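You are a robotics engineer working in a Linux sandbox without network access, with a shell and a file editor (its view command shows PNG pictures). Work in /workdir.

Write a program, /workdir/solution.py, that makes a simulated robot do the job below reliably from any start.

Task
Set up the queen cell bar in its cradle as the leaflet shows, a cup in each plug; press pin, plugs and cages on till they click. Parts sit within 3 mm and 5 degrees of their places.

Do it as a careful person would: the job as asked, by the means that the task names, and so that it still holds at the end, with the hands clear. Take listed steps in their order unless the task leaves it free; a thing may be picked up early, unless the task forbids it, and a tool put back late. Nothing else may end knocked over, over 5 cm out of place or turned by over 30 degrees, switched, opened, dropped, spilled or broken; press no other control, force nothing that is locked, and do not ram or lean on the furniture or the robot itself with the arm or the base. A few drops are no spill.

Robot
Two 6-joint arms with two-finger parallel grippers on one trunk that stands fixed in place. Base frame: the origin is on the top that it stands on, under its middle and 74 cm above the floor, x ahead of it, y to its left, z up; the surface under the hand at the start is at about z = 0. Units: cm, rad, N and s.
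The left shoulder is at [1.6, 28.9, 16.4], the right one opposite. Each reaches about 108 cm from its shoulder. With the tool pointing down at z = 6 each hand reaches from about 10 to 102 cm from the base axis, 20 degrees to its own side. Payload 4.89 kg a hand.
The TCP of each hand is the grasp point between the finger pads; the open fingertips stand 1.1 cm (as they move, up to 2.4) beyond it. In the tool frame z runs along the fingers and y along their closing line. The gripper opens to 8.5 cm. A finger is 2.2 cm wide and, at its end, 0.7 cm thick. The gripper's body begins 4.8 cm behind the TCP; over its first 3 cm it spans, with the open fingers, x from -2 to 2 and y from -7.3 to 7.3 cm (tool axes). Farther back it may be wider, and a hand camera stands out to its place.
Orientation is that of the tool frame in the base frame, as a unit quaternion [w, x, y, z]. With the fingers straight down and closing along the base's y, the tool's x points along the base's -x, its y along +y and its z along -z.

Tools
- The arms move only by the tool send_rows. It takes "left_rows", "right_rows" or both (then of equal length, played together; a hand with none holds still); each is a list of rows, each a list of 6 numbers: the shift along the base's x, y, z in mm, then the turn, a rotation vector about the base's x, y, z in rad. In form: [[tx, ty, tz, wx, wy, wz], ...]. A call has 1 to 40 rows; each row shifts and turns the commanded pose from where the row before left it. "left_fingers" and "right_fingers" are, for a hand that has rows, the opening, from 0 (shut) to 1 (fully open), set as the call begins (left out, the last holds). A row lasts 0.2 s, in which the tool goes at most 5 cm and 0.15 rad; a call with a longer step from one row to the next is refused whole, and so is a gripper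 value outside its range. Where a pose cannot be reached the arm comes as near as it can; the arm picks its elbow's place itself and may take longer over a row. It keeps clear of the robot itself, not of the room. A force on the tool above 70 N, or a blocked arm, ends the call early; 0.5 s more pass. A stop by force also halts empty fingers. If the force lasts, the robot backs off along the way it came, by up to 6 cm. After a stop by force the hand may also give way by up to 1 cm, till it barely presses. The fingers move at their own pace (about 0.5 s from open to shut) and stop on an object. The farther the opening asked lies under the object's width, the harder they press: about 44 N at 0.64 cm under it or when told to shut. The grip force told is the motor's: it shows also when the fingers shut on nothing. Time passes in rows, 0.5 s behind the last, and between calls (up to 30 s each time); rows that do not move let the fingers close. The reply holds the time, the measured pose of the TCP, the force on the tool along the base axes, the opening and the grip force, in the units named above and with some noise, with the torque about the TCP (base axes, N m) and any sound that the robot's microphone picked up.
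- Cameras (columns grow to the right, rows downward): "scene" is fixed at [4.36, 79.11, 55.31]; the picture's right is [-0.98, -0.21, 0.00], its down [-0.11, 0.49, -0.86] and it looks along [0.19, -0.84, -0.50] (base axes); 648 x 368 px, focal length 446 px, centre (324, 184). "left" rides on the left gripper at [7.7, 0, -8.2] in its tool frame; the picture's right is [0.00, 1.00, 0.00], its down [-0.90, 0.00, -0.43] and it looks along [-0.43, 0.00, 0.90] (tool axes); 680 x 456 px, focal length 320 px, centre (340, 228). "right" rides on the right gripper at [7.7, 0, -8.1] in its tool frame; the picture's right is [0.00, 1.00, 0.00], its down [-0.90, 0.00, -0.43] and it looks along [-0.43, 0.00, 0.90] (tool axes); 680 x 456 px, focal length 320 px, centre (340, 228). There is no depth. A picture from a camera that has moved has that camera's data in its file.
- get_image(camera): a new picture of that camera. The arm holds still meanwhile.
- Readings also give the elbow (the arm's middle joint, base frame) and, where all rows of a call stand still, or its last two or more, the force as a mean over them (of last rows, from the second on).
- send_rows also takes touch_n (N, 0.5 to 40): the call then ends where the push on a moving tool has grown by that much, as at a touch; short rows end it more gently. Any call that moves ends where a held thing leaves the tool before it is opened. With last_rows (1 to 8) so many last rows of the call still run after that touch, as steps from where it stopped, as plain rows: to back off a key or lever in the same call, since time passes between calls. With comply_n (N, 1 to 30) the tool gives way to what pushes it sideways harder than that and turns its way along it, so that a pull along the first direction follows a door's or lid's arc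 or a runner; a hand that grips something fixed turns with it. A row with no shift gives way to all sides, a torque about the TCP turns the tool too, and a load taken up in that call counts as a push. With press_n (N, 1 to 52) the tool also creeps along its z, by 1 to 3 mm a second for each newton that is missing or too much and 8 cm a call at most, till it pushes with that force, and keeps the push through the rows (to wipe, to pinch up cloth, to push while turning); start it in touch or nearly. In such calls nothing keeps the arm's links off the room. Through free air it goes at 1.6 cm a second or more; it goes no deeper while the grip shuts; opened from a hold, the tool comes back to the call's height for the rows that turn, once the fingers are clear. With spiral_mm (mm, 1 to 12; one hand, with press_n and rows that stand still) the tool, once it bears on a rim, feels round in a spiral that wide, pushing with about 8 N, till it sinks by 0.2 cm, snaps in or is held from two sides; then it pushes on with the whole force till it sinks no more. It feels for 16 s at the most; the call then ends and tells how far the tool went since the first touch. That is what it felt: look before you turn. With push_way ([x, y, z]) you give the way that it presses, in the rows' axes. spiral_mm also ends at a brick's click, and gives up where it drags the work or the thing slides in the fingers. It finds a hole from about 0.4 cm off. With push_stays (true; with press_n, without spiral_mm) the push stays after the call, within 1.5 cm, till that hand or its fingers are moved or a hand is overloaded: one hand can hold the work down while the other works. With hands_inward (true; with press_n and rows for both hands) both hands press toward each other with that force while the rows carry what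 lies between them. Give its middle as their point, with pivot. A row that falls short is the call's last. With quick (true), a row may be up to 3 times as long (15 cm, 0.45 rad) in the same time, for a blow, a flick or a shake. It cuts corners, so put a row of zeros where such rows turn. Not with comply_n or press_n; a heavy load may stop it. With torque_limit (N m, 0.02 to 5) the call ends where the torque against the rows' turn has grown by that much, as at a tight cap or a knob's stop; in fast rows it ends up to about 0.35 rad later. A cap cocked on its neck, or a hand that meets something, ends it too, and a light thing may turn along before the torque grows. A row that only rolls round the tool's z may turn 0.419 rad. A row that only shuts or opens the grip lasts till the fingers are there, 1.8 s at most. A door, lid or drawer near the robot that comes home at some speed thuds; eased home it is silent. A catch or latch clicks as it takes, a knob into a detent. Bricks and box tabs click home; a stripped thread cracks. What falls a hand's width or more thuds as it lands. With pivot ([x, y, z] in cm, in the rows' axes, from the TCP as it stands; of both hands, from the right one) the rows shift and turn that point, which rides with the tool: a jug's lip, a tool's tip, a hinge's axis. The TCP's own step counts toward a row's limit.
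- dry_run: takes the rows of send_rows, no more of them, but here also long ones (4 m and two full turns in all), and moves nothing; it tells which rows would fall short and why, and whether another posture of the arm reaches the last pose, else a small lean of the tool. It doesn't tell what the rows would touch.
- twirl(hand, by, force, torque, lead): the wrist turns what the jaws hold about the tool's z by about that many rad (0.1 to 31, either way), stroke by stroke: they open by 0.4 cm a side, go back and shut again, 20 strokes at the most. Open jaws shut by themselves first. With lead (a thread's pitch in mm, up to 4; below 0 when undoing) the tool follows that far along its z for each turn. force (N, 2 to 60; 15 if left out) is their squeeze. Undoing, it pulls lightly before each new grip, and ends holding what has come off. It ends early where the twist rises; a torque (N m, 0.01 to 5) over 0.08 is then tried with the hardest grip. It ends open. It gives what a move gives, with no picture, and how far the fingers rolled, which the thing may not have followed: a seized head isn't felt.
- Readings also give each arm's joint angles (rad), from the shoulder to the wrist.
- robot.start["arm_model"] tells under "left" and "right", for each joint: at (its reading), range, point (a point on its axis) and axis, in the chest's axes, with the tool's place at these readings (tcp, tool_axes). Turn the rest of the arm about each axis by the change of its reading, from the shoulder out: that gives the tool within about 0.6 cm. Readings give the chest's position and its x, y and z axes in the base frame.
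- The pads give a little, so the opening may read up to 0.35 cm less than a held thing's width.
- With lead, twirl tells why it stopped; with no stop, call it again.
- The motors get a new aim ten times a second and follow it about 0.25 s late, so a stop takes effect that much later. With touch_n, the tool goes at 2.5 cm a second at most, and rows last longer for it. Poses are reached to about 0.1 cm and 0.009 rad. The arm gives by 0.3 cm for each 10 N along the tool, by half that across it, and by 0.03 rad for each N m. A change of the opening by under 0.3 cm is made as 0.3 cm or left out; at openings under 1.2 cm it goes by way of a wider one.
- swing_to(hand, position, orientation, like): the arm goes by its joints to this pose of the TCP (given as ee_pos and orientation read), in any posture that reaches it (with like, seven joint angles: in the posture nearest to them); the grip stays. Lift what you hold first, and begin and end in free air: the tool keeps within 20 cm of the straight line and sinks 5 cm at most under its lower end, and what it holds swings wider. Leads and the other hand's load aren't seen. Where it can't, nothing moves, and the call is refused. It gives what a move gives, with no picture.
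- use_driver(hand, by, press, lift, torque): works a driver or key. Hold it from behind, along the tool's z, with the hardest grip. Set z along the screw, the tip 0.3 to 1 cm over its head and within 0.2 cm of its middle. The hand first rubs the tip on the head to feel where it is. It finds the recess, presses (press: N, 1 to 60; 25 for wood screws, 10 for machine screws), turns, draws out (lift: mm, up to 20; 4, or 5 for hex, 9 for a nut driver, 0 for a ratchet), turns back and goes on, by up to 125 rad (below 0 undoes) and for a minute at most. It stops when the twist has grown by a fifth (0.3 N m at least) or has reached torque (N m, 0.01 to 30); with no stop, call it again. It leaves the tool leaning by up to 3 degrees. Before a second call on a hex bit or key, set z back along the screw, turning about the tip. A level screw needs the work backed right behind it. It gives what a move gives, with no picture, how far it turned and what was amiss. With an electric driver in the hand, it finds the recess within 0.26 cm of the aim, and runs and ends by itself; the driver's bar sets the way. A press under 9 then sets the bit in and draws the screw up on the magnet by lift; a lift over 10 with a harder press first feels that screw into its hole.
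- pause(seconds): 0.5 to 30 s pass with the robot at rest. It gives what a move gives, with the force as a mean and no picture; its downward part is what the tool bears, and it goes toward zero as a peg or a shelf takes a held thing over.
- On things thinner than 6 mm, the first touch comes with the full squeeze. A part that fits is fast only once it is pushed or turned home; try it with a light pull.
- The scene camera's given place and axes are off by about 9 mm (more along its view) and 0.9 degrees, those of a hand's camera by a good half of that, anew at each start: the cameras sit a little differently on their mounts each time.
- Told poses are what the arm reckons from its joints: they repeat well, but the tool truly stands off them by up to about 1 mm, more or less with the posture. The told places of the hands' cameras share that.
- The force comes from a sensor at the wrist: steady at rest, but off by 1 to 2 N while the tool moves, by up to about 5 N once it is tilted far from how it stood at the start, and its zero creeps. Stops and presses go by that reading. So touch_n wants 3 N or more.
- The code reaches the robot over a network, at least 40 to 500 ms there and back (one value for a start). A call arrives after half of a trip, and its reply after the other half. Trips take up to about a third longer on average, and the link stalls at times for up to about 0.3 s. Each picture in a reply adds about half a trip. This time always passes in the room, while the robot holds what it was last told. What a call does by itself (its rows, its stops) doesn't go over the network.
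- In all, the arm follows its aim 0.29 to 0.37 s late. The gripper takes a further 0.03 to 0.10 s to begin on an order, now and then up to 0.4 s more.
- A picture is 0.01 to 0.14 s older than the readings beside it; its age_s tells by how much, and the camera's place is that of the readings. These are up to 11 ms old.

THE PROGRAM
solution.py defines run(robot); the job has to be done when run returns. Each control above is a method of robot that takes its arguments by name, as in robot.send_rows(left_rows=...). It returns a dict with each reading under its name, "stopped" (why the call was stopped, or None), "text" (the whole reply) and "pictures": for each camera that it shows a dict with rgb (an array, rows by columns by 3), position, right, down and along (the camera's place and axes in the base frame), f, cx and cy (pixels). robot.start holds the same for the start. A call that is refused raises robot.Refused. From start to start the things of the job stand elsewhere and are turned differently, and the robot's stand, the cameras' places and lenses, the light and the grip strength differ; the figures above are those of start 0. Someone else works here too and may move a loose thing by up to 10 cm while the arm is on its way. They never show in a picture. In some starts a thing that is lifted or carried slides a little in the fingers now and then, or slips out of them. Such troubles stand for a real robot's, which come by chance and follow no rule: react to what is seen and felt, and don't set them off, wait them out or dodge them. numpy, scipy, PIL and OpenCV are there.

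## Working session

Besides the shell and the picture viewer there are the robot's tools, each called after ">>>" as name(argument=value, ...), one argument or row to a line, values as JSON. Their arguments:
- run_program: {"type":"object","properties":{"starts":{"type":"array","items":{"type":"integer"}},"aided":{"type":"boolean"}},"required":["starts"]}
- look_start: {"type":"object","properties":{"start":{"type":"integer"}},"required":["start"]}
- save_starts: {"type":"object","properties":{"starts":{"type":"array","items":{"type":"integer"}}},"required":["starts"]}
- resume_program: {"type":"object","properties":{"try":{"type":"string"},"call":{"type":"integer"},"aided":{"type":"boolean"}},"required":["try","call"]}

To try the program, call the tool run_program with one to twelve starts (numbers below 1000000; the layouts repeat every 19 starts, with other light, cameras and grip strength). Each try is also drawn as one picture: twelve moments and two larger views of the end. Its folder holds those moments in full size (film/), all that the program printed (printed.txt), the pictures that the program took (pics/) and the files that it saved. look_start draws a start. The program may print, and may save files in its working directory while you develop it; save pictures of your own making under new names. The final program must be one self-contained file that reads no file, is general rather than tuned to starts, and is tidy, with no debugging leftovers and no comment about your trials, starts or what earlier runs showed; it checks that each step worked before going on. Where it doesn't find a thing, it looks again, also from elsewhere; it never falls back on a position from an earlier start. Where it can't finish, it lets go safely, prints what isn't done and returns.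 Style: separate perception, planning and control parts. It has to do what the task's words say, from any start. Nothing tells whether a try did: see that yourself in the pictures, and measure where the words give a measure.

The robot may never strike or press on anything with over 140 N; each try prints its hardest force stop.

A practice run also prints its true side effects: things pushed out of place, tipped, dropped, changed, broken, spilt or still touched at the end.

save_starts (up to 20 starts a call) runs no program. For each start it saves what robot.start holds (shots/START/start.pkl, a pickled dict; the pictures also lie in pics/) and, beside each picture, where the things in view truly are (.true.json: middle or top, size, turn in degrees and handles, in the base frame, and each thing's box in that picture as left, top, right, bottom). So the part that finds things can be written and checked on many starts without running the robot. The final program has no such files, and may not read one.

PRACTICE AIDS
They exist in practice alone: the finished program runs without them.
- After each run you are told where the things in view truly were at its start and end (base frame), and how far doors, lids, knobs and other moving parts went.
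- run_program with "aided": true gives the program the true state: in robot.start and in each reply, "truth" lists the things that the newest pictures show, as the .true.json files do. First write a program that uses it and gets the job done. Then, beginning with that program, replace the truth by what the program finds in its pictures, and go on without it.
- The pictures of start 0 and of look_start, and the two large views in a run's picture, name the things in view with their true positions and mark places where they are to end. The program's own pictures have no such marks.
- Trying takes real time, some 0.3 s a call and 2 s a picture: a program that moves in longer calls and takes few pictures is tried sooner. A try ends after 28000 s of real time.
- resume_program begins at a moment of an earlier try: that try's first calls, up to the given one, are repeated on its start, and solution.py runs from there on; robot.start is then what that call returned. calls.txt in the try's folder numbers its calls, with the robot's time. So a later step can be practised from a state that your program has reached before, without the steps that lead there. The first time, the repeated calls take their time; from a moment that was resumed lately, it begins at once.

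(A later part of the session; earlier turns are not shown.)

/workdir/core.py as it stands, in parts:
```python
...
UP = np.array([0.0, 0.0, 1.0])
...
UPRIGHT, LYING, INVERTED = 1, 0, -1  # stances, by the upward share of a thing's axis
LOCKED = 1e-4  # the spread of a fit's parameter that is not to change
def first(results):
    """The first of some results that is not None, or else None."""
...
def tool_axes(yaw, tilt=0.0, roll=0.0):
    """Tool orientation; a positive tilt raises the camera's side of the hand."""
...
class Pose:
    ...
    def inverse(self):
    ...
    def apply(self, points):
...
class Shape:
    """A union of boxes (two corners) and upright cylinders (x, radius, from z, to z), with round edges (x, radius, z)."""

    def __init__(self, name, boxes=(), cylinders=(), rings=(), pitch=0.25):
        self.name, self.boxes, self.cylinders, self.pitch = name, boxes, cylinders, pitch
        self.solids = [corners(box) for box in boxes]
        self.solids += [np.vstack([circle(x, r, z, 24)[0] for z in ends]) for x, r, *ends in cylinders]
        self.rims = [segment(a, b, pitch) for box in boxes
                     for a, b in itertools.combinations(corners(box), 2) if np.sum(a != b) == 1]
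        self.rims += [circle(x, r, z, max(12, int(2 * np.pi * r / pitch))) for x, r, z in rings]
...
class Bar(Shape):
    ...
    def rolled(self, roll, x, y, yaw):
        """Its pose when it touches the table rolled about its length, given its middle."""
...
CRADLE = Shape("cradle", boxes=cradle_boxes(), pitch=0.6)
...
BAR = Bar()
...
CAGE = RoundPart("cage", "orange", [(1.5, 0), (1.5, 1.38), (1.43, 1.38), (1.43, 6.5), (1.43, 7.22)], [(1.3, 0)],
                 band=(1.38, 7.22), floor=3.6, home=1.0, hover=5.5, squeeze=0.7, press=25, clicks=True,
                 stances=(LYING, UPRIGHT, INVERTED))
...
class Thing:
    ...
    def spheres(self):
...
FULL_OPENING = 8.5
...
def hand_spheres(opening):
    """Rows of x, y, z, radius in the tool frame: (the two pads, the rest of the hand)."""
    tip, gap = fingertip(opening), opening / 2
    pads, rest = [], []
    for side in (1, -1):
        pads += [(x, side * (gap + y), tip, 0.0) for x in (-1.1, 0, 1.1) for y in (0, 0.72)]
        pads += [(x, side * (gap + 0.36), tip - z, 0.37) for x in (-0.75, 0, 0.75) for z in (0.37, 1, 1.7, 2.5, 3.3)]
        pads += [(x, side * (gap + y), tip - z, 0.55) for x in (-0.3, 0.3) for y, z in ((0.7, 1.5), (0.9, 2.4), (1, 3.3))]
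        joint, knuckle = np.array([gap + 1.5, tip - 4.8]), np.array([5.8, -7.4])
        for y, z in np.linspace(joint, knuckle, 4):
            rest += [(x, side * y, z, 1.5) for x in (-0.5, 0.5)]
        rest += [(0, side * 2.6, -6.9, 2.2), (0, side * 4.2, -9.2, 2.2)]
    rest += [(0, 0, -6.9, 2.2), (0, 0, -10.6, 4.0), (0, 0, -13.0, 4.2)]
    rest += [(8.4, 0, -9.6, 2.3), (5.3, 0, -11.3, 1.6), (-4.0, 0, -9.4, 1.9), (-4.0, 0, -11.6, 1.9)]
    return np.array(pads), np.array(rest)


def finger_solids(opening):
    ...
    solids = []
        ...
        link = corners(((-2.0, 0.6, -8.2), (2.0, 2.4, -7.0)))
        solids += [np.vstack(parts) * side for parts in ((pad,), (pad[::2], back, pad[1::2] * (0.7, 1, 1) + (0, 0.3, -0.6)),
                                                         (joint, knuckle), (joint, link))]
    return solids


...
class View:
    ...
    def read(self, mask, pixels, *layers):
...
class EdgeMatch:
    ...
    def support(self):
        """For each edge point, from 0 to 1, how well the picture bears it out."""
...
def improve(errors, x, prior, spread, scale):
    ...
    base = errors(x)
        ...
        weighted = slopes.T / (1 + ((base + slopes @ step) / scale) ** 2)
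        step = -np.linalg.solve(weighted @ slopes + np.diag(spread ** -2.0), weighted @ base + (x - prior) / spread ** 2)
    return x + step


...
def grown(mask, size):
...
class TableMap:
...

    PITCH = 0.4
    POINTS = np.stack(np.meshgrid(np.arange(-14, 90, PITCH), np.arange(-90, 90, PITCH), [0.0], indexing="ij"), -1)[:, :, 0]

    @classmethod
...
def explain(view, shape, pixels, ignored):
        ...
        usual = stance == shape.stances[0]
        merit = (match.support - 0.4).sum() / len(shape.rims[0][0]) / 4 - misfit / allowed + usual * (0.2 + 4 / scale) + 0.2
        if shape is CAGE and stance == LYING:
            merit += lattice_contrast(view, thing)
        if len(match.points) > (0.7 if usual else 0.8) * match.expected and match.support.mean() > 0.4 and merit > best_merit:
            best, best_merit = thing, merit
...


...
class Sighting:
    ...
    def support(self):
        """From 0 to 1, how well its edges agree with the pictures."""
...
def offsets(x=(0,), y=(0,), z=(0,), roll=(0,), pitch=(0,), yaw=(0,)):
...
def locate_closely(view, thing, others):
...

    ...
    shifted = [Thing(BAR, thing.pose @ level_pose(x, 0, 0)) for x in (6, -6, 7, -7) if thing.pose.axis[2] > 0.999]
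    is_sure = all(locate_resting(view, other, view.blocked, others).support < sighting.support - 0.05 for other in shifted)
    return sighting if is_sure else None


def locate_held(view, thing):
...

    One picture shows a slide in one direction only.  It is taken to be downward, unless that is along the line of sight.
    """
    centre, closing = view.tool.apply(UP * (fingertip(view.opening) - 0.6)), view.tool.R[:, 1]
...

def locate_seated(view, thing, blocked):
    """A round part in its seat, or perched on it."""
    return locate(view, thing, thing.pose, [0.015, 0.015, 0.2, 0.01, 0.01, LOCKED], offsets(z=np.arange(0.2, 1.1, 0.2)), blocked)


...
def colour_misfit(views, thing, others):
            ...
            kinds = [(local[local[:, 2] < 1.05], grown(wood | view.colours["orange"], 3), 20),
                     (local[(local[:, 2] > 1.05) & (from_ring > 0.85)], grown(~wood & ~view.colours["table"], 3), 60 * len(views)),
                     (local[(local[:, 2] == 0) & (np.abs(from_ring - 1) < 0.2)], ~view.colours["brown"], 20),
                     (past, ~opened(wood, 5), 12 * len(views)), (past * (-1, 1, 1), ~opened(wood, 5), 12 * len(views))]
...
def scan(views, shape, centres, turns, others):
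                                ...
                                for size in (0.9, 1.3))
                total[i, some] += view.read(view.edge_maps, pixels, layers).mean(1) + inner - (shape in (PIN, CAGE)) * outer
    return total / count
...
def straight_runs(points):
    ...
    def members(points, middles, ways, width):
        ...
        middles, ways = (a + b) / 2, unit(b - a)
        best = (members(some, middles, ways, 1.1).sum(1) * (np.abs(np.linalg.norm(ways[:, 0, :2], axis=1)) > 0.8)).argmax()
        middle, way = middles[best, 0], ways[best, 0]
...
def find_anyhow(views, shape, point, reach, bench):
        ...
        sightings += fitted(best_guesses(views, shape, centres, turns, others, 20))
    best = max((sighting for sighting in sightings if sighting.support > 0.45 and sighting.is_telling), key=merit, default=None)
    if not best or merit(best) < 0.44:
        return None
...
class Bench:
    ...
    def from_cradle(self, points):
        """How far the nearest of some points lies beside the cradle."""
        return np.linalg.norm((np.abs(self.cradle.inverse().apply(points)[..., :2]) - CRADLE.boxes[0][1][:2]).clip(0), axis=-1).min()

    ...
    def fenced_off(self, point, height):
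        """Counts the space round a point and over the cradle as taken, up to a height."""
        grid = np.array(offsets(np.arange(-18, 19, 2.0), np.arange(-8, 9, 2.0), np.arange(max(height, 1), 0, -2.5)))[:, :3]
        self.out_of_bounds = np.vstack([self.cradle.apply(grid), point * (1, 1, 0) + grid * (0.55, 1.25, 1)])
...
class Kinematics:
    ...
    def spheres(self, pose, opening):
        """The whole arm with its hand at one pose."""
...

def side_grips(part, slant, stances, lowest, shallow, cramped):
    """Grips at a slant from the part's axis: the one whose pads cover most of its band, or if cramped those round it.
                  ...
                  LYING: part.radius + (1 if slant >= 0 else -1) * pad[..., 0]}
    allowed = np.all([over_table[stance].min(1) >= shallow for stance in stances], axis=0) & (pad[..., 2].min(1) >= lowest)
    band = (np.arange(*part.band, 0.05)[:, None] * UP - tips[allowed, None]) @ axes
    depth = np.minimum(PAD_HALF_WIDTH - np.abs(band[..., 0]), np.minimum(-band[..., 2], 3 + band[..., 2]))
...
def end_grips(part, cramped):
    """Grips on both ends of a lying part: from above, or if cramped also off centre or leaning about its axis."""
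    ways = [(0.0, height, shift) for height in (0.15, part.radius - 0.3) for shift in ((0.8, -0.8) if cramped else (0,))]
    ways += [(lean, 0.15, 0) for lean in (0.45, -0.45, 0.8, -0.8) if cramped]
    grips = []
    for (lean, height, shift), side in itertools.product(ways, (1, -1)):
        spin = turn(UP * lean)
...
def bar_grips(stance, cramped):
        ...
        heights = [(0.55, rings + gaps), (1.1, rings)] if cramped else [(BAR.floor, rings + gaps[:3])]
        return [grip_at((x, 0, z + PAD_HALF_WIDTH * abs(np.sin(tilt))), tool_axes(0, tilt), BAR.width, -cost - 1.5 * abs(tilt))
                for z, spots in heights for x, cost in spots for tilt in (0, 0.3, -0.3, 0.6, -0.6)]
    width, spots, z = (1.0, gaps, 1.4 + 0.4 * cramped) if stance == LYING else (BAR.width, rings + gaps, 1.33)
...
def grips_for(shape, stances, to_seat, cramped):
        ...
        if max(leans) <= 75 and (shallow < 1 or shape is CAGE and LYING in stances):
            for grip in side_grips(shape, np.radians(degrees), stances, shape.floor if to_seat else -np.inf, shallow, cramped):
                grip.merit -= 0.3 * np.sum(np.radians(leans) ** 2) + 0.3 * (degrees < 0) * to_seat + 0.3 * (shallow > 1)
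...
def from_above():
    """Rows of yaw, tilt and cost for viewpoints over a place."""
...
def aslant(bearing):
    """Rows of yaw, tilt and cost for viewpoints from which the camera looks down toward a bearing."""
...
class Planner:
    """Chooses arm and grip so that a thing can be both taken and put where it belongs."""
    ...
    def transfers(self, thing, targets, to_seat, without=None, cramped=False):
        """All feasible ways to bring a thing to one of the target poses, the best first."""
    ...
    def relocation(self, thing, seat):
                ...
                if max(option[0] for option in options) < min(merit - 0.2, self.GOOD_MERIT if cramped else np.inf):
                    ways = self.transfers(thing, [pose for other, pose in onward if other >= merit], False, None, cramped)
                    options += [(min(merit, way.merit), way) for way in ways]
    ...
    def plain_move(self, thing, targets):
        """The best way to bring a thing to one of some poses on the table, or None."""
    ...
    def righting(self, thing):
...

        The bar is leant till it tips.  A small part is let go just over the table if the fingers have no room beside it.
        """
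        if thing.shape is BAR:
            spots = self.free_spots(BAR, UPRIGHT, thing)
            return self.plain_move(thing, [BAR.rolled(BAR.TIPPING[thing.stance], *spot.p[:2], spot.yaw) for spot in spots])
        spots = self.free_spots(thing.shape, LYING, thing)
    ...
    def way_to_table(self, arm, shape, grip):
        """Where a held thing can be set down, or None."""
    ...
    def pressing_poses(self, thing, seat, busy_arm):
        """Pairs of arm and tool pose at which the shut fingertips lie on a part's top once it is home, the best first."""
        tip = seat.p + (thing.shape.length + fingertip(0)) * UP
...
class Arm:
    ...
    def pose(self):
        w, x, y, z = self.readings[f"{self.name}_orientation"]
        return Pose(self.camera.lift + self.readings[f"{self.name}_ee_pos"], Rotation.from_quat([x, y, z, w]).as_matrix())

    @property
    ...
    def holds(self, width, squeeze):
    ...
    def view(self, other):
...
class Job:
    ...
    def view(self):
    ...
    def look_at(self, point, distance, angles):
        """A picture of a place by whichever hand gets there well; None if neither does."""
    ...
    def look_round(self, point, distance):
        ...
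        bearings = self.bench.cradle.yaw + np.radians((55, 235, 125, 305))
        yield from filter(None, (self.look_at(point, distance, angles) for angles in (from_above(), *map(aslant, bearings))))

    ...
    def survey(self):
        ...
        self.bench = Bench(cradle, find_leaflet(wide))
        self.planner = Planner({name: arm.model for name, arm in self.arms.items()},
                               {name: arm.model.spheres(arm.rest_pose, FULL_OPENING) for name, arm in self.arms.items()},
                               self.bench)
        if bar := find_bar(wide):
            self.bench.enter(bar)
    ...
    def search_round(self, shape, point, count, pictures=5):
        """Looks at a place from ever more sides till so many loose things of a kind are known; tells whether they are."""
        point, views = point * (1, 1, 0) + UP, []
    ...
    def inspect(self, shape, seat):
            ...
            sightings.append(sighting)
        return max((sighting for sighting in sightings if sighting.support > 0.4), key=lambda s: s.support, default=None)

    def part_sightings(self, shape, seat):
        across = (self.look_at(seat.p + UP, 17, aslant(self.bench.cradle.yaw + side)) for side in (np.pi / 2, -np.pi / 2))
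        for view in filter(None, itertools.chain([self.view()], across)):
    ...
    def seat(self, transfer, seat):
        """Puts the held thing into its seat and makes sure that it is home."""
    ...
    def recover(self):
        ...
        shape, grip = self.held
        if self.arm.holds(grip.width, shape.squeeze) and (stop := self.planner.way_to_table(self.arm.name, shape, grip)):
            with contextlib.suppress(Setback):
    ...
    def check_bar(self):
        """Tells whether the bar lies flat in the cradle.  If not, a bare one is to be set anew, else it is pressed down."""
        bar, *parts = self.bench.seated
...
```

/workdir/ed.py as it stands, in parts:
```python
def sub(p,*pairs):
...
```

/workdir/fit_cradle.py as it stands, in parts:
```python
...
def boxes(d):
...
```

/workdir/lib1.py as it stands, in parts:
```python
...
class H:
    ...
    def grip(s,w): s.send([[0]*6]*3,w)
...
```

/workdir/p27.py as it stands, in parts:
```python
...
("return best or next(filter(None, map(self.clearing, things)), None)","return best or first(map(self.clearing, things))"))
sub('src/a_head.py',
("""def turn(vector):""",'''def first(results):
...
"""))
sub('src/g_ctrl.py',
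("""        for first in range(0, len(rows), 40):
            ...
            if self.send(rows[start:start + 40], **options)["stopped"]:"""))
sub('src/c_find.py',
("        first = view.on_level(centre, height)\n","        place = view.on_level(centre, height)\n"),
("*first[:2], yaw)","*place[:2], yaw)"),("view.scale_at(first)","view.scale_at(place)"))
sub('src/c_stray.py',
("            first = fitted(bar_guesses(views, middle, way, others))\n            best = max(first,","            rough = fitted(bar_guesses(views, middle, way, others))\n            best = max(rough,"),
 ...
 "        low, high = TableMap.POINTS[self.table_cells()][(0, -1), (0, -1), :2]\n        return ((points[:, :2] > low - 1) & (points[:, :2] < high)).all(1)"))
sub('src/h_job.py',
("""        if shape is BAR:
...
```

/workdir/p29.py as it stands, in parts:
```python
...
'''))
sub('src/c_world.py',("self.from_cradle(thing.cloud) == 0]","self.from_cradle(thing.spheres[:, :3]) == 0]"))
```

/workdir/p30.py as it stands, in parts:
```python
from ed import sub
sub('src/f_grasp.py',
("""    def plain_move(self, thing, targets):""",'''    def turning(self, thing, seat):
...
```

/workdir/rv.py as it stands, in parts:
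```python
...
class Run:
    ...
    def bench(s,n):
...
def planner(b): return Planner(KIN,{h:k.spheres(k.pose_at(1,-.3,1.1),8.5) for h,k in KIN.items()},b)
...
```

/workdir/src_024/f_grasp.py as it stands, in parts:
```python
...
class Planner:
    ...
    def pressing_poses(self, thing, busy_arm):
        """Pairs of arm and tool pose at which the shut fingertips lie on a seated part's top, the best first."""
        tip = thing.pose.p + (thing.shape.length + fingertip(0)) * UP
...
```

View /workdir/v/m.jpg

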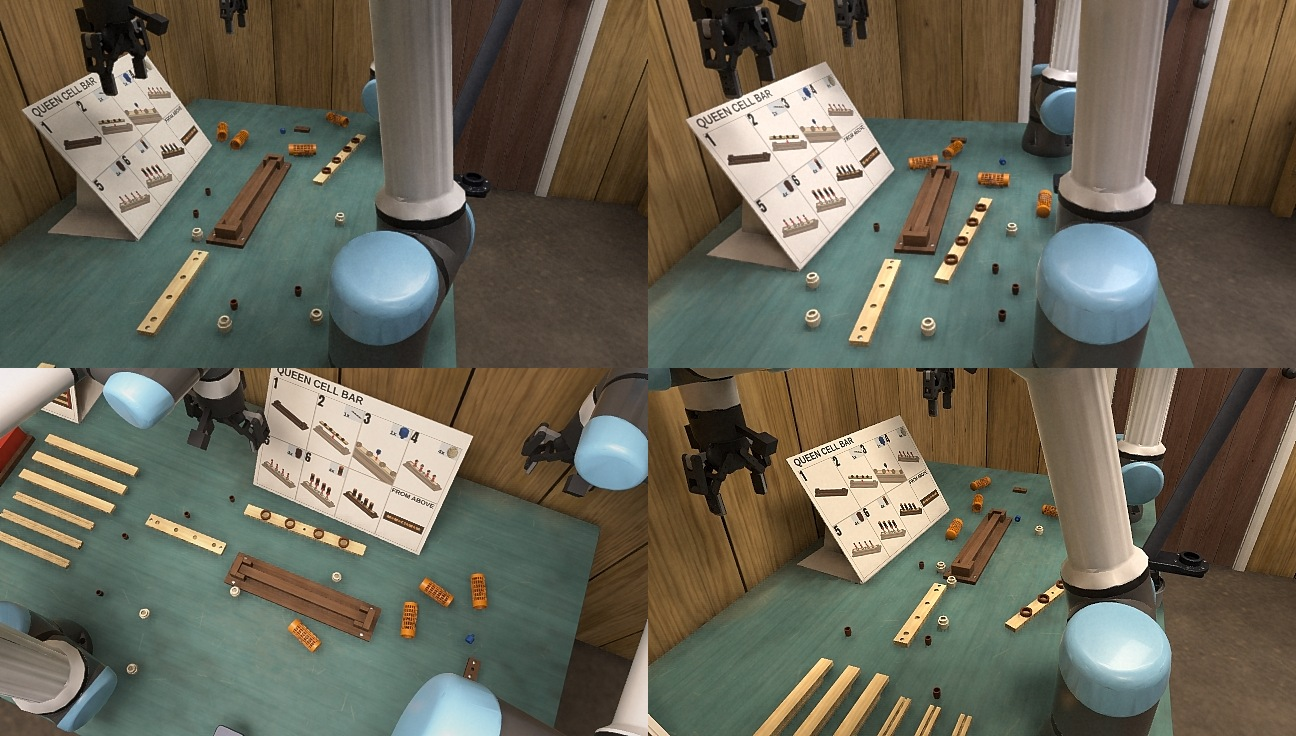

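```bash
cd /workdir && cp core.py /tmp/core_before.py && python - <<'EOF'
from ed import sub
sub('src/a_head.py',
 ('"""A union of boxes (two corners) and upright cylinders (x, radius, from z, to z), with round edges (x, radius, z)."""',
  '"""Boxes (two corners) and upright cylinders (x, radius, from z, to z), with round edges (x, radius, z)."""'),
 ("0.55) for x in (-0.3, 0.3) for y, z in ((0.7","0.55)\n                 for x in (-0.3, 0.3) for y, z in ((0.7"),
 (("        solids += [np.vstack(parts) * side","    return solids"),
  "        finger = pad[::2], back, pad[1::2] * (0.7, 1, 1) + (0, 0.3, -0.6)\n        solids += [np.vstack(parts) * side for parts in ((pad,), finger, (joint, knuckle), (joint, link))]\n"))
sub('src/b_view.py',
 ("np.diag(spread ** -2.0), weighted @ base","np.diag(spread ** -2.0),\n                                weighted @ base"))
sub('src/c_find.py',
 ('np.arange(-90, 90, PITCH), [0.0], indexing="ij"), -1)[:, :, 0]','np.arange(-90, 90, PITCH), [0.0],\n                                  indexing="ij"), axis=-1)[:, :, 0]'),
 (("        merit = (match.support - 0.4).sum()","        if shape is CAGE and stance == LYING"),
  "        merit = ((match.support - 0.4).sum() / len(shape.rims[0][0]) / 4 - misfit / allowed\n                 + usual * (0.2 + 4 / scale) + 0.2)\n"),
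 ("        if len(match.points) > (0.7 if usual else 0.8) * match.expected and match.support.mean()",
  "        is_in_sight = len(match.points) > (0.7 if usual else 0.8) * match.expected\n        if is_in_sight and match.support.mean()"))
sub('src/c_locate.py',
 ("sighting.support - 0.05 for other in shifted)","sighting.support - 0.05\n                  for other in shifted)"),
 ("only.  It is taken to be downward, unless that is along the line of sight.","only.  It is taken to be downward,\n    unless that is along the line of sight."),
 ("0.01, 0.01, LOCKED], offsets(z=","0.01, 0.01, LOCKED],\n                  offsets(z="))
sub('src/c_stray.py',
 ('(from_ring > 0.85)], grown(~wood','(from_ring > 0.85)],\n                      grown(~wood'),
 ("                total[i, some] += view.read(view.edge_maps, pixels, layers).mean(1) + inner -",
  "                edges = view.read(view.edge_maps, pixels, layers).mean(1)\n                total[i, some] += edges + inner -"),
 ("        best = (members(some, middles, ways, 1.1).sum(1) * (np.abs(np.linalg.norm(ways[:, 0, :2], axis=1)) > 0.8)).argmax()",
  "        best = (members(some, middles, ways, 1.1).sum(1) * (np.linalg.norm(ways[:, 0, :2], axis=1) > 0.8)).argmax()"),
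 ("sighting.is_telling), key=merit","sighting.is_telling),\n               key=merit"))
sub('src/c_world.py',
 ("        return np.linalg.norm((np.abs(self.cradle.inverse().apply(points)[..., :2]) - CRADLE.boxes[0][1][:2]).clip(0), axis=-1).min()",
  "        beyond = np.abs(self.cradle.inverse().apply(points)[..., :2]) - CRADLE.boxes[0][1][:2]\n        return np.linalg.norm(beyond.clip(0), axis=-1).min()"),
 ("        grid = np.array(offsets(np.arange(-18, 19, 2.0), np.arange(-8, 9, 2.0), np.arange(max(height, 1), 0, -2.5)))[:, :3]",
  "        levels = np.arange(max(height, 1), 0, -2.5)\n        grid = np.array(offsets(np.arange(-18, 19, 2.0), np.arange(-8, 9, 2.0), levels))[:, :3]"))
sub('src/f_grasp.py',
 ("for stance in stances], axis=0) & (pad[..., 2].min(1) >= lowest)","for stance in stances], axis=0)\n    allowed &= pad[..., 2].min(1) >= lowest"),
 ("(0.15, part.radius - 0.3) for shift in","(0.15, part.radius - 0.3)\n            for shift in"),
 ("tool_axes(0, tilt), BAR.width, -cost - 1.5","tool_axes(0, tilt), BAR.width,\n                        -cost - 1.5"),
 ("    grips = []\n    for degrees, shallow in","    grips, lowest = [], shape.floor if to_seat else -np.inf\n    for degrees, shallow in"),
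 ("stances, shape.floor if to_seat else -np.inf, shallow, cramped):","stances, lowest, shallow, cramped):"),
 ("                    ways = self.transfers(thing, [pose for other, pose in onward if other >= merit], False, None, cramped)",
  "                    spots = [pose for other, pose in onward if other >= merit]\n                    ways = self.transfers(thing, spots, False, None, cramped)"),
 ("A small part is let go just over the table if the fingers have no room beside it.","A small part is let go just over the table\n        if the fingers have no room beside it."),
 ("            return self.plain_move(thing, [BAR.rolled(BAR.TIPPING[thing.stance], *spot.p[:2], spot.yaw) for spot in spots])",
  "            roll = BAR.TIPPING[thing.stance]\n            return self.plain_move(thing, [BAR.rolled(roll, *spot.p[:2], spot.yaw) for spot in spots])"),
 ("Pairs of arm and tool pose at which the shut fingertips lie on a part's top once it is home, the best first.",
  "Pairs of arm and tool pose at which the shut fingertips lie on a seated part's top, the best first."))
sub('src/g_ctrl.py',
 ('self.readings[f"{self.name}_ee_pos"], Rotation.from_quat','self.readings[f"{self.name}_ee_pos"],\n                    Rotation.from_quat'))
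sub('src/h_job.py',
 ("        yield from filter(None, (self.look_at(point, distance, angles) for angles in (from_above(), *map(aslant, bearings))))",
  "        for angles in (from_above(), *map(aslant, bearings)):\n            if view := self.look_at(point, distance, angles):\n                yield view"),
 (("        self.planner = Planner({name","        if bar := find_bar"),
  "        resting = {name: arm.model.spheres(arm.rest_pose, FULL_OPENING) for name, arm in self.arms.items()}\n        self.planner = Planner({name: arm.model for name, arm in self.arms.items()}, resting, self.bench)\n"),
 ("Looks at a place from ever more sides till so many loose things of a kind are known; tells whether they are.",
  "Looks at a place from ever more sides till so many loose things of a kind are known; tells if they are."),
 ("if sighting.support > 0.4), key=lambda s: s.support, default=None)","if sighting.support > 0.4),\n                   key=lambda sighting: sighting.support, default=None)"),
 ("        across = (self.look_at(seat.p + UP, 17, aslant(self.bench.cradle.yaw + side)) for side in (np.pi / 2, -np.pi / 2))",
  "        across = (self.look_at(seat.p + UP, 17, aslant(self.bench.cradle.yaw + side * np.pi / 2)) for side in (1, -1))"),
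 ("        if self.arm.holds(grip.width, shape.squeeze) and (stop := self.planner.way_to_table(self.arm.name, shape, grip)):",
  "        is_held = self.arm.holds(grip.width, shape.squeeze)\n        if is_held and (stop := self.planner.way_to_table(self.arm.name, shape, grip)):"),
 ("Tells whether the bar lies flat in the cradle.  If not, a bare one is to be set anew, else it is pressed down.",
  "Tells whether the bar lies flat in the cradle.  If not, it is pressed down or, while bare, set anew."))
EOF
python build.py rec.py; awk 'length>120 {print FILENAME": "$0}' src/*.py; python -c "import core" && python t33.py 5 40 | tail -3
```

```text
ok  024_start31 63 cage fall [ 24.1 -56.1   3.6] [0. 0. 1.] 0.0 ['seat 4.1'] 1s
ok  024_start12 71 cage moved [30.5 -4.1  1.5] [-0.67  0.74  0.  ] 3.14 ['seat 3.6'] 1s
ok  024_start24 61 cage moved [ 10.5 -16.1   1.5] [-0.71  0.7   0.  ] 3.14 ['self 3.8', 'seat 3.7'] 7s
```

>>> run_program(
  starts=[42,48,49,50,51,52,53,54,55,56,57,58],
  aided=false,
)

```text
start 42: the program ran to its end; ended at 884 s after 486 calls; force stops 0; side effects: none; picture: runs/028_start42/film.png
truly, at the start (base frame, cm): cell bar middle [22.6, -12.1, 0.9], turned 62.0 degrees; cell cup middle [55.7, 19.1, 0.9], turned 100.0 degrees; cell cup middle [16.6, 8.1, 0.9], turned -32.0 degrees; cell cup middle [21.8, 34.0, 0.9], turned 35.0 degrees; cell cup middle [32.9, 31.1, 0.9], turned 75.0 degrees; cup plug middle [24.7, 5.6, 1.1], turned -41.0 degrees; queen cage middle [44.3, -16.1, 1.5], turned 60.0 degrees; cup plug middle [30.2, 9.2, 1.1], turned 129.0 degrees; queen cage middle [31.1, -44.3, 1.5], turned 159.0 degrees; cup plug middle [38.0, 25.7, 1.1], turned 116.0 degrees; queen cage middle [43.1, -28.8, 1.5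], turned 12.0 degrees; cup plug middle [23.4, 15.5, 1.1], turned -111.0 degrees; queen cage middle [45.5, -38.7, 1.5], turned 172.0 degrees; year pin middle [24.9, -32.8, 0.8], turned -72.0 degrees; leaflet middle [63.9, -19.5, 13.3], turned -96.0 degrees; top bar middle [49.9, 50.5, 0.9], turned -90.0 degrees
truly, at the end (base frame, cm): cell bar middle [37.5, -10.0, 3.5], turned 90.0 degrees; queen cage middle [37.5, -13.5, 7.2], turned 43.0 degrees; queen cage middle [37.5, -0.5, 7.2], turned 61.0 degrees; cup plug middle [37.5, -0.5, 4.8], turned 171.0 degrees; queen cage middle [37.5, -6.5, 7.2], turned -178.0 degrees; queen cage middle [37.5, -19.5, 7.2], turned -60.0 degrees; year pin middle [37.5, -10.0, 3.8], turned -123.0 degrees
While seating a pin: the fingers shut to 0.00 cm on what should be 1.58 cm wide.
The cell bar is set up.

start 48: the program ran to its end; ended at 889 s after 479 calls; force stops 0; side effects: none; picture: runs/028_start48/film.png
truly, at the start (base frame, cm): cell bar middle [11.0, -20.7, 0.9], turned 132.0 degrees; cell cup middle [40.1, 9.4, 0.9], turned 72.0 degrees; cell cup middle [43.1, 4.5, 0.9], turned 1.0 degrees; cup plug middle [17.6, 8.4, 1.1], turned -81.0 degrees; queen cage middle [42.2, -16.4, 1.5], turned 139.0 degrees; cup plug middle [43.7, 26.9, 1.1], turned -74.0 degrees; queen cage middle [22.6, -40.1, 1.5], turned 10.0 degrees; cup plug middle [24.3, 35.0, 1.1], turned -89.0 degrees; queen cage middle [31.2, -24.8, 1.5], turned -104.0 degrees; cup plug middle [21.7, -5.3, 1.1], turned 76.0 degrees; queen cage middle [39.9, -2.1, 1.5], turned 43.0 degrees; leaflet middle [60.2, -10.9, 13.3], turned -93.0 degrees; top bar middle [44.9, 55.5, 0.9], turned -90.0 degrees; top bar middle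 [39.6, 55.5, 0.9], turned -90.0 degrees; top bar middle [34.3, 55.5, 0.9], turned -90.0 degrees; bottom bar middle [29.0, 56.0, 0.5], turned -90.0 degrees
truly, at the end (base frame, cm): cell bar middle [32.5, -5.0, 3.5], turned 90.0 degrees; cell cup middle [32.5, -14.6, 6.2], turned 57.0 degrees; cell cup middle [32.5, -8.6, 6.2], turned -175.0 degrees; cell cup middle [32.6, -1.5, 6.2], turned -141.0 degrees; cell cup middle [32.5, 4.5, 6.2], turned 15.0 degrees; cup plug middle [32.5, -8.5, 4.8], turned -111.0 degrees; queen cage middle [32.5, -1.5, 7.2], turned 61.0 degrees; cup plug middle [32.5, -14.5, 4.8], turned -134.0 degrees; queen cage middle [32.5, -14.5, 7.2], turned 30.0 degrees; cup plug middle [32.5, 4.5, 4.8], turned -89.0 degrees; queen cage middle [32.5, 4.5, 7.2], turned 1.0 degrees; cup plug middle [32.5, -1.5, 4.8], turned 61.0 degrees; queen cage middle [32.5, -8.5, 7.2], turned 44.0 degrees; year pin middle [32.5, -5.0, 3.8], turned -167.0 degrees
The cell bar is set up.

start 49: the program ran to its end; ended at 740 s after 479 calls; force stops 0; side effects: none; picture: runs/028_start49/film.png
truly, at the start (base frame, cm): cell bar middle [51.9, 5.7, 0.9], turned 92.0 degrees; cell cup middle [52.5, 24.3, 0.9], turned 20.0 degrees; cell cup middle [44.9, 31.9, 0.9], turned -9.0 degrees; cup plug middle [20.8, 29.0, 1.1], turned 68.0 degrees; queen cage middle [41.1, -23.1, 1.5], turned 11.0 degrees; cup plug middle [9.7, 25.5, 1.1], turned 142.0 degrees; queen cage middle [52.9, -34.9, 1.5], turned 20.0 degrees; cup plug middle [44.0, -5.4, 1.1], turned -31.0 degrees; queen cage middle [29.5, -4.2, 1.5], turned -112.0 degrees; cup plug middle [32.6, 13.5, 1.1], turned -96.0 degrees; queen cage middle [49.1, -26.5, 1.5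], turned -106.0 degrees; year pin middle [42.6, -36.4, 0.8], turned -19.0 degrees; leaflet middle [66.8, 0.2, 13.3], turned -93.0 degrees
truly, at the end (base frame, cm): cell bar middle [37.5, 0.0, 3.5], turned 90.0 degrees; cell cup middle [37.5, -9.5, 6.2], turned 66.0 degrees; cup plug middle [37.5, -3.5, 4.8], turned 37.0 degrees; queen cage middle [37.5, -3.5, 7.2], turned 34.0 degrees; queen cage middle [37.5, 9.5, 7.2], turned 31.0 degrees; queen cage middle [37.5, -9.5, 7.2], turned 31.0 degrees; queen cage middle [37.5, 3.5, 7.2], turned 34.0 degrees; year pin middle [37.5, 0.0, 3.8], turned -73.0 degrees
While seating a bar: lifting it was cut short.
The cell bar is set up.

start 50: the program ran to its end; ended at 1082 s after 558 calls; force stops 0; side effects: none; picture: runs/028_start50/film.png
truly, at the start (base frame, cm): cell bar middle [44.1, -27.1, 0.9], turned -97.0 degrees; cell cup middle [8.7, -15.7, 0.9], turned 38.0 degrees; cell cup middle [21.0, -19.8, 0.9], turned -84.0 degrees; cell cup middle [22.7, -5.8, 0.9], turned -159.0 degrees; cell cup middle [16.0, -30.7, 0.9], turned -1.0 degrees; cup plug middle [35.5, 7.2, 1.1], turned 119.0 degrees; queen cage middle [12.4, -74.4, 1.5], turned 97.0 degrees; cup plug middle [17.6, -25.5, 1.1], turned 89.0 degrees; queen cage middle [14.7, -62.3, 1.5], turned 94.0 degrees; cup plug middle [25.8, -29.7, 1.1], turned -38.0 degrees; queen cage middle [17.0, -51.1, 1.5], turned -118.0 degrees; cup plug middle [47.7, 1.7, 1.1], turned 59.0 degrees; queen cage middle [43.9, -60.8, 1.5], turned -5.0 degrees; year pin middle [42.5, -50.1, 0.8], turned 49.0 degrees
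truly, at the end (base frame, cm): cell bar middle [32.5, -35.0, 3.5], turned -90.0 degrees; queen cage middle [32.5, -38.5, 7.2], turned 61.0 degrees; cup plug middle [32.5, -38.5, 4.8], turned 58.0 degrees; queen cage middle [32.5, -31.5, 7.2], turned 32.0 degrees; cup plug middle [32.5, -31.5, 4.8], turned -123.0 degrees; queen cage middle [32.5, -25.5, 7.2], turned 44.0 degrees; cup plug middle [32.5, -44.5, 4.8], turned -30.0 degrees; queen cage middle [32.5, -44.5, 7.2], turned 58.0 degrees; year pin middle [32.5, -35.0, 3.8], turned -92.0 degrees
While seating a plug: the fingers shut to 1.27 cm on what should be 2.10 cm wide.
While seating a plug: the right arm was held up on its way.
The cell bar is set up.

start 51: the program ran to its end; ended at 809 s after 502 calls; force stops 0; side effects: none; picture: runs/028_start51/film.png
truly, at the start (base frame, cm): cell bar middle [12.6, -24.2, 0.9], turned -148.0 degrees; cell cup middle [12.1, -4.5, 0.9], turned 71.0 degrees; queen cage middle [42.6, -49.2, 1.5], turned -167.0 degrees; cup plug middle [62.9, 18.4, 1.1], turned 103.0 degrees; queen cage middle [35.6, -35.2, 1.5], turned 161.0 degrees; cup plug middle [46.8, 19.5, 1.1], turned 45.0 degrees; queen cage middle [39.6, -41.0, 1.5], turned -177.0 degrees; cup plug middle [18.4, 0.5, 1.1], turned 151.0 degrees; queen cage middle [53.6, -54.0, 1.5], turned -3.0 degrees; year pin middle [44.7, -21.7, 0.8], turned -85.0 degrees; leaflet middle [58.6, -15.8, 13.3], turned -88.0 degrees
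truly, at the end (base frame, cm): cell bar middle [37.5, -10.0, 3.5], turned -90.0 degrees; cell cup middle [37.6, -0.5, 6.2], turned 101.0 degrees; cup plug middle [37.5, -0.5, 4.8], turned 36.0 degrees; queen cage middle [37.5, -13.5, 7.2], turned 75.0 degrees; cup plug middle [37.5, -6.5, 4.8], turned 43.0 degrees; queen cage middle [37.5, -6.5, 7.2], turned 72.0 degrees; queen cage middle [37.5, -0.5, 7.2], turned 49.0 degrees; cup plug middle [37.5, -13.5, 4.8], turned 136.0 degrees; queen cage middle [37.5, -19.5, 7.2], turned 61.0 degrees; year pin middle [37.5, -10.0, 3.8], turned 91.0 degrees
The cell bar is set up.

start 52: the program ran to its end; ended at 667 s after 444 calls; force stops 0; side effects: none; picture: runs/028_start52/film.png
truly, at the start (base frame, cm): cell bar middle [18.7, -0.7, 0.9], turned -119.0 degrees; cup plug middle [45.4, 39.0, 1.1], turned 158.0 degrees; queen cage middle [41.5, -21.7, 1.5], turned 102.0 degrees; cup plug middle [32.6, 21.4, 1.1], turned -91.0 degrees; queen cage middle [27.0, -47.5, 1.5], turned -106.0 degrees; cup plug middle [27.1, 24.6, 1.1], turned -15.0 degrees; queen cage middle [46.2, -10.2, 1.5], turned -134.0 degrees; queen cage middle [42.5, -34.7, 1.5], turned -177.0 degrees; leaflet middle [62.5, -9.4, 13.3], turned -91.0 degrees
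truly, at the end (base frame, cm): cell bar middle [32.5, -5.0, 3.5], turned -90.0 degrees; cell cup middle [32.6, 4.5, 6.2], turned -84.0 degrees; queen cage middle [32.5, -1.5, 7.2], turned 74.0 degrees; cup plug middle [32.5, -1.5, 4.8], turned -136.0 degrees; queen cage middle [32.5, -8.5, 7.2], turned 31.0 degrees; cup plug middle [32.5, -8.5, 4.8], turned -76.0 degrees; queen cage middle [32.5, -14.5, 7.2], turned 44.0 degrees; cup plug middle [32.5, 4.5, 4.8], turned -115.0 degrees; queen cage middle [32.5, 4.5, 7.2], turned 62.0 degrees; year pin middle [32.5, -5.0, 3.8], turned -75.0 degrees
The cell bar is set up.

start 53: the program ran to its end; ended at 822 s after 471 calls; force stops 0; side effects: none; picture: runs/028_start53/film.png
truly, at the start (base frame, cm): cell bar middle [16.9, 13.2, 0.9], turned -101.0 degrees; cell cup middle [47.0, 8.6, 0.9], turned -22.0 degrees; cell cup middle [48.8, 4.4, 0.9], turned 61.0 degrees; cup plug middle [25.1, 35.7, 1.1], turned -170.0 degrees; queen cage middle [47.9, -28.6, 1.5], turned 103.0 degrees; cup plug middle [30.3, 12.8, 1.1], turned 76.0 degrees; queen cage middle [26.5, -18.9, 1.5], turned -16.0 degrees; cup plug middle [16.6, 32.0, 1.1], turned 61.0 degrees; queen cage middle [26.4, 2.3, 1.5], turned 47.0 degrees; cup plug middle [33.6, 22.2, 1.1], turned 171.0 degrees; queen cage middle [46.0, -7.6, 1.5], turned -85.0 degrees; leaflet middle [65.1, -11.6, 13.3], turned -85.0 degrees; top bar middle [49.9, 60.5, 0.9], turned -90.0 degrees; top bar middle [44.6, 60.5, 0.9], turned -90.0 degrees
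truly, at the end (base frame, cm): cell bar middle [37.5, 0.0, 3.5], turned -90.0 degrees; cell cup middle [37.6, 9.6, 6.2], turned -63.0 degrees; cell cup middle [37.6, 3.6, 6.2], turned -22.0 degrees; cell cup middle [37.5, -3.4, 6.2], turned 60.0 degrees; cell cup middle [37.5, -9.5, 6.2], turned -44.0 degrees; cup plug middle [37.6, 3.6, 4.8], turned -69.0 degrees; queen cage middle [37.5, -3.5, 7.2], turned 44.0 degrees; cup plug middle [37.5, -3.5, 4.8], turned 121.0 degrees; queen cage middle [37.5, 3.5, 7.2], turned 30.0 degrees; cup plug middle [37.5, 9.5, 4.8], turned 122.0 degrees; queen cage middle [37.5, 9.5, 7.2], turned 29.0 degrees; cup plug middle [37.5, -9.5, 4.8], turned 110.0 degrees; queen cage middle [37.5, -9.5, 7.2], turned 39.0 degrees; year pin middle [37.5, 0.0, 3.8], turned -50.0 degrees
The cell bar is set up.

start 54: the program ran to its end; ended at 897 s after 479 calls; force stops 0; side effects: none; picture: runs/028_start54/film.png
truly, at the start (base frame, cm): cell bar middle [16.9, 5.5, 0.9], turned -114.0 degrees; cell cup middle [47.7, 4.6, 0.9], turned -45.0 degrees; cell cup middle [35.9, 27.5, 0.9], turned -153.0 degrees; cell cup middle [51.1, 30.1, 0.9], turned 148.0 degrees; cell cup middle [29.8, 38.1, 0.9], turned -22.0 degrees; cup plug middle [38.4, 9.0, 1.1], turned -104.0 degrees; queen cage middle [45.8, -32.1, 1.5], turned -79.0 degrees; cup plug middle [35.1, 22.2, 1.1], turned 77.0 degrees; queen cage middle [22.7, -33.6, 1.5], turned -15.0 degrees; cup plug middle [42.9, 4.3, 1.1], turned 161.0 degrees; queen cage middle [49.7, -47.3, 1.5], turned 64.0 degrees; cup plug middle [24.9, -21.2, 1.1], turned 54.0 degrees; queen cage middle [46.5, -13.8, 1.5], turned 94.0 degrees; year pin middle [32.2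, -26.8, 0.8], turned 92.0 degrees; leaflet middle [64.5, -7.0, 13.3], turned -96.0 degrees; top bar middle [49.9, 50.5, 0.9], turned -90.0 degrees
truly, at the end (base frame, cm): cell bar middle [37.5, -10.0, 3.5], turned -90.0 degrees; cup plug middle [37.5, -0.5, 4.8], turned -73.0 degrees; queen cage middle [37.5, -0.5, 7.2], turned 46.0 degrees; queen cage middle [37.5, -13.5, 7.2], turned 30.0 degrees; queen cage middle [37.5, -6.5, 7.2], turned 36.0 degrees; cup plug middle [37.5, -13.5, 4.8], turned 39.0 degrees; queen cage middle [37.5, -19.5, 7.2], turned 47.0 degrees; year pin middle [37.5, -10.0, 3.8], turned 81.0 degrees
The cell bar is set up.

start 55: the program ran to its end; ended at 741 s after 451 calls; force stops 0; side effects: none; picture: runs/028_start55/film.png
truly, at the start (base frame, cm): cell bar middle [16.6, -16.3, 0.9], turned 34.0 degrees; cell cup middle [34.8, 3.7, 0.9], turned 74.0 degrees; cell cup middle [58.9, 9.7, 0.9], turned 46.0 degrees; cell cup middle [31.7, 16.5, 0.9], turned 7.0 degrees; cell cup middle [17.8, 13.5, 0.9], turned -110.0 degrees; cup plug middle [48.7, 8.4, 1.1], turned -104.0 degrees; queen cage middle [28.6, -68.7, 1.5], turned -156.0 degrees; cup plug middle [35.3, 23.2, 1.1], turned 5.0 degrees; queen cage middle [38.4, -51.7, 1.5], turned 14.0 degrees; cup plug middle [29.5, 10.5, 1.1], turned -26.0 degrees; queen cage middle [46.6, -17.0, 1.5], turned 109.0 degrees; cup plug middle [47.3, -24.7, 1.1], turned 138.0 degrees; queen cage middle [45.8, -38.1, 1.5], turned 46.0 degrees; year pin middle [47.4, -47.2, 0.8], turned 103.0 degrees; leaflet middle [64.5, -19.8, 13.3], turned -91.0 degrees
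truly, at the end (base frame, cm): cell bar middle [37.5, -20.0, 3.5], turned 90.0 degrees; queen cage middle [37.5, -29.5, 7.2], turned -46.0 degrees; queen cage middle [37.5, -23.5, 7.2], turned 45.0 degrees; cup plug middle [37.5, -16.5, 4.8], turned 4.0 degrees; queen cage middle [37.5, -16.5, 7.2], turned 43.0 degrees; cup plug middle [37.5, -10.5, 4.8], turned 168.0 degrees; queen cage middle [37.5, -10.5, 7.2], turned 59.0 degrees; year pin middle [37.5, -20.0, 3.8], turned -90.0 degrees
The cell bar is set up.

start 56: the program ran to its end; ended at 667 s after 440 calls; force stops 0; side effects: none; picture: runs/028_start56/film.png
truly, at the start (base frame, cm): cell bar middle [32.3, 12.7, 0.9], turned 80.0 degrees; cell cup middle [22.2, 10.8, 0.9], turned -159.0 degrees; cell cup middle [47.3, 15.5, 0.9], turned 45.0 degrees; cell cup middle [28.8, -11.6, 0.9], turned -152.0 degrees; cell cup middle [44.5, -10.8, 0.9], turned -37.0 degrees; cup plug middle [57.6, 30.7, 1.1], turned 104.0 degrees; queen cage middle [48.6, -25.7, 1.5], turned 14.0 degrees; cup plug middle [47.2, 1.8, 1.1], turned -87.0 degrees; queen cage middle [37.8, -30.0, 1.5], turned -30.0 degrees; cup plug middle [23.0, -3.6, 1.1], turned -35.0 degrees; queen cage middle [50.7, -35.6, 1.5], turned 84.0 degrees; cup plug middle [16.0, 33.6, 1.1], turned -36.0 degrees; queen cage middle [37.6, -39.5, 1.5], turned -44.0 degrees; year pin middle [57.9, -32.9, 0.8], turned 43.0 degrees; leaflet middle [66.6, -1.8, 13.3], turned -93.0 degrees
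truly, at the end (base frame, cm): cell bar middle [37.5, -10.0, 3.5], turned 90.0 degrees; queen cage middle [37.5, -0.5, 7.2], turned 102.0 degrees; queen cage middle [37.5, -6.5, 7.2], turned 28.0 degrees; queen cage middle [37.5, -19.5, 7.2], turned 33.0 degrees; queen cage middle [37.5, -13.5, 7.2], turned 31.0 degrees; year pin middle [37.5, -10.0, 3.8], turned 78.0 degrees
The cell bar is set up.

start 57: the program ran to its end; ended at 777 s after 432 calls; force stops 0; side effects: none; picture: runs/028_start57/film.png
truly, at the start (base frame, cm): cell bar middle [21.9, -23.5, 0.9], turned 77.0 degrees; cell cup middle [48.3, 0.6, 0.9], turned -151.0 degrees; cell cup middle [47.1, 9.3, 0.9], turned 25.0 degrees; cell cup middle [20.2, 26.3, 0.9], turned -109.0 degrees; cell cup middle [29.5, 31.5, 0.9], turned 136.0 degrees; cup plug middle [17.1, 4.7, 1.1], turned 133.0 degrees; queen cage middle [51.1, -25.8, 1.5], turned -92.0 degrees; cup plug middle [29.3, 35.8, 1.1], turned -63.0 degrees; queen cage middle [32.6, -23.8, 1.5], turned -165.0 degrees; cup plug middle [15.9, 31.4, 1.1], turned 176.0 degrees; queen cage middle [58.0, -29.9, 1.5], turned -69.0 degrees; cup plug middle [43.4, 16.0, 1.1], turned -178.0 degrees; queen cage middle [27.4, -46.1, 1.5], turned -34.0 degrees; year pin middle [41.7, -35.8, 0.8], turned -63.0 degrees; leaflet middle [65.7, -0.8, 13.3], turned -85.0 degrees
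truly, at the end (base frame, cm): cell bar middle [37.5, 0.0, 3.5], turned 90.0 degrees; cell cup middle [37.5, -9.5, 6.2], turned -166.0 degrees; cell cup middle [37.5, -3.5, 6.2], turned 9.0 degrees; cell cup middle [37.5, 3.4, 6.2], turned -79.0 degrees; cell cup middle [37.6, 9.5, 6.2], turned 105.0 degrees; cup plug middle [37.5, -9.5, 4.8], turned 133.0 degrees; queen cage middle [37.5, -3.5, 7.2], turned 45.0 degrees; cup plug middle [37.5, -3.5, 4.8], turned -139.0 degrees; queen cage middle [37.5, 9.5, 7.2], turned 44.0 degrees; cup plug middle [37.5, 9.5, 4.8], turned -124.0 degrees; queen cage middle [37.5, -9.5, 7.2], turned 29.0 degrees; cup plug middle [37.5, 3.5, 4.8], turned 108.0 degrees; queen cage middle [37.5, 3.5, 7.2], turned 178.0 degrees; year pin middle [37.5, 0.0, 3.8], turned -87.0 degrees
The cell bar is set up.

start 58: the program ran to its end; ended at 823 s after 507 calls; force stops 0; side effects: none; picture: runs/028_start58/film.png
truly, at the start (base frame, cm): cell bar middle [12.4, -19.2, 0.9], turned -163.0 degrees; cell cup middle [23.7, -0.8, 0.9], turned -51.0 degrees; cell cup middle [35.3, 13.5, 0.9], turned -173.0 degrees; cell cup middle [30.1, -22.3, 0.9], turned 59.0 degrees; cell cup middle [34.5, 21.2, 0.9], turned 53.0 degrees; cup plug middle [47.2, 19.4, 1.1], turned -22.0 degrees; queen cage middle [46.9, -44.6, 1.5], turned 159.0 degrees; cup plug middle [31.7, -13.8, 1.1], turned 36.0 degrees; queen cage middle [19.0, -30.2, 1.5], turned 70.0 degrees; cup plug middle [47.3, -2.1, 1.1], turned -142.0 degrees; queen cage middle [48.9, -57.2, 1.5], turned -11.0 degrees; cup plug middle [46.8, -28.5, 1.1], turned -84.0 degrees; queen cage middle [33.6, -38.4, 1.5], turned -19.0 degrees; year pin middle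 [20.4, -44.1, 0.8], turned -69.0 degrees; leaflet middle [66.0, -15.2, 13.3], turned -86.0 degrees
truly, at the end (base frame, cm): cell bar middle [37.5, -20.0, 3.5], turned 90.0 degrees; cell cup middle [37.5, -29.5, 6.2], turned 42.0 degrees; queen cage middle [37.5, -29.5, 7.2], turned -31.0 degrees; cup plug middle [37.5, -10.5, 4.8], turned 36.0 degrees; queen cage middle [37.5, -23.5, 7.2], turned 29.0 degrees; cup plug middle [37.5, -23.5, 4.8], turned -97.0 degrees; queen cage middle [37.5, -16.5, 7.2], turned 44.0 degrees; cup plug middle [37.5, -29.5, 4.8], turned -83.0 degrees; queen cage middle [37.5, -10.5, 7.2], turned 95.0 degrees; year pin middle [37.5, -20.0, 3.8], turned -124.0 degrees
While seating a pin: it is not where it was seen.
The cell bar is set up.
```

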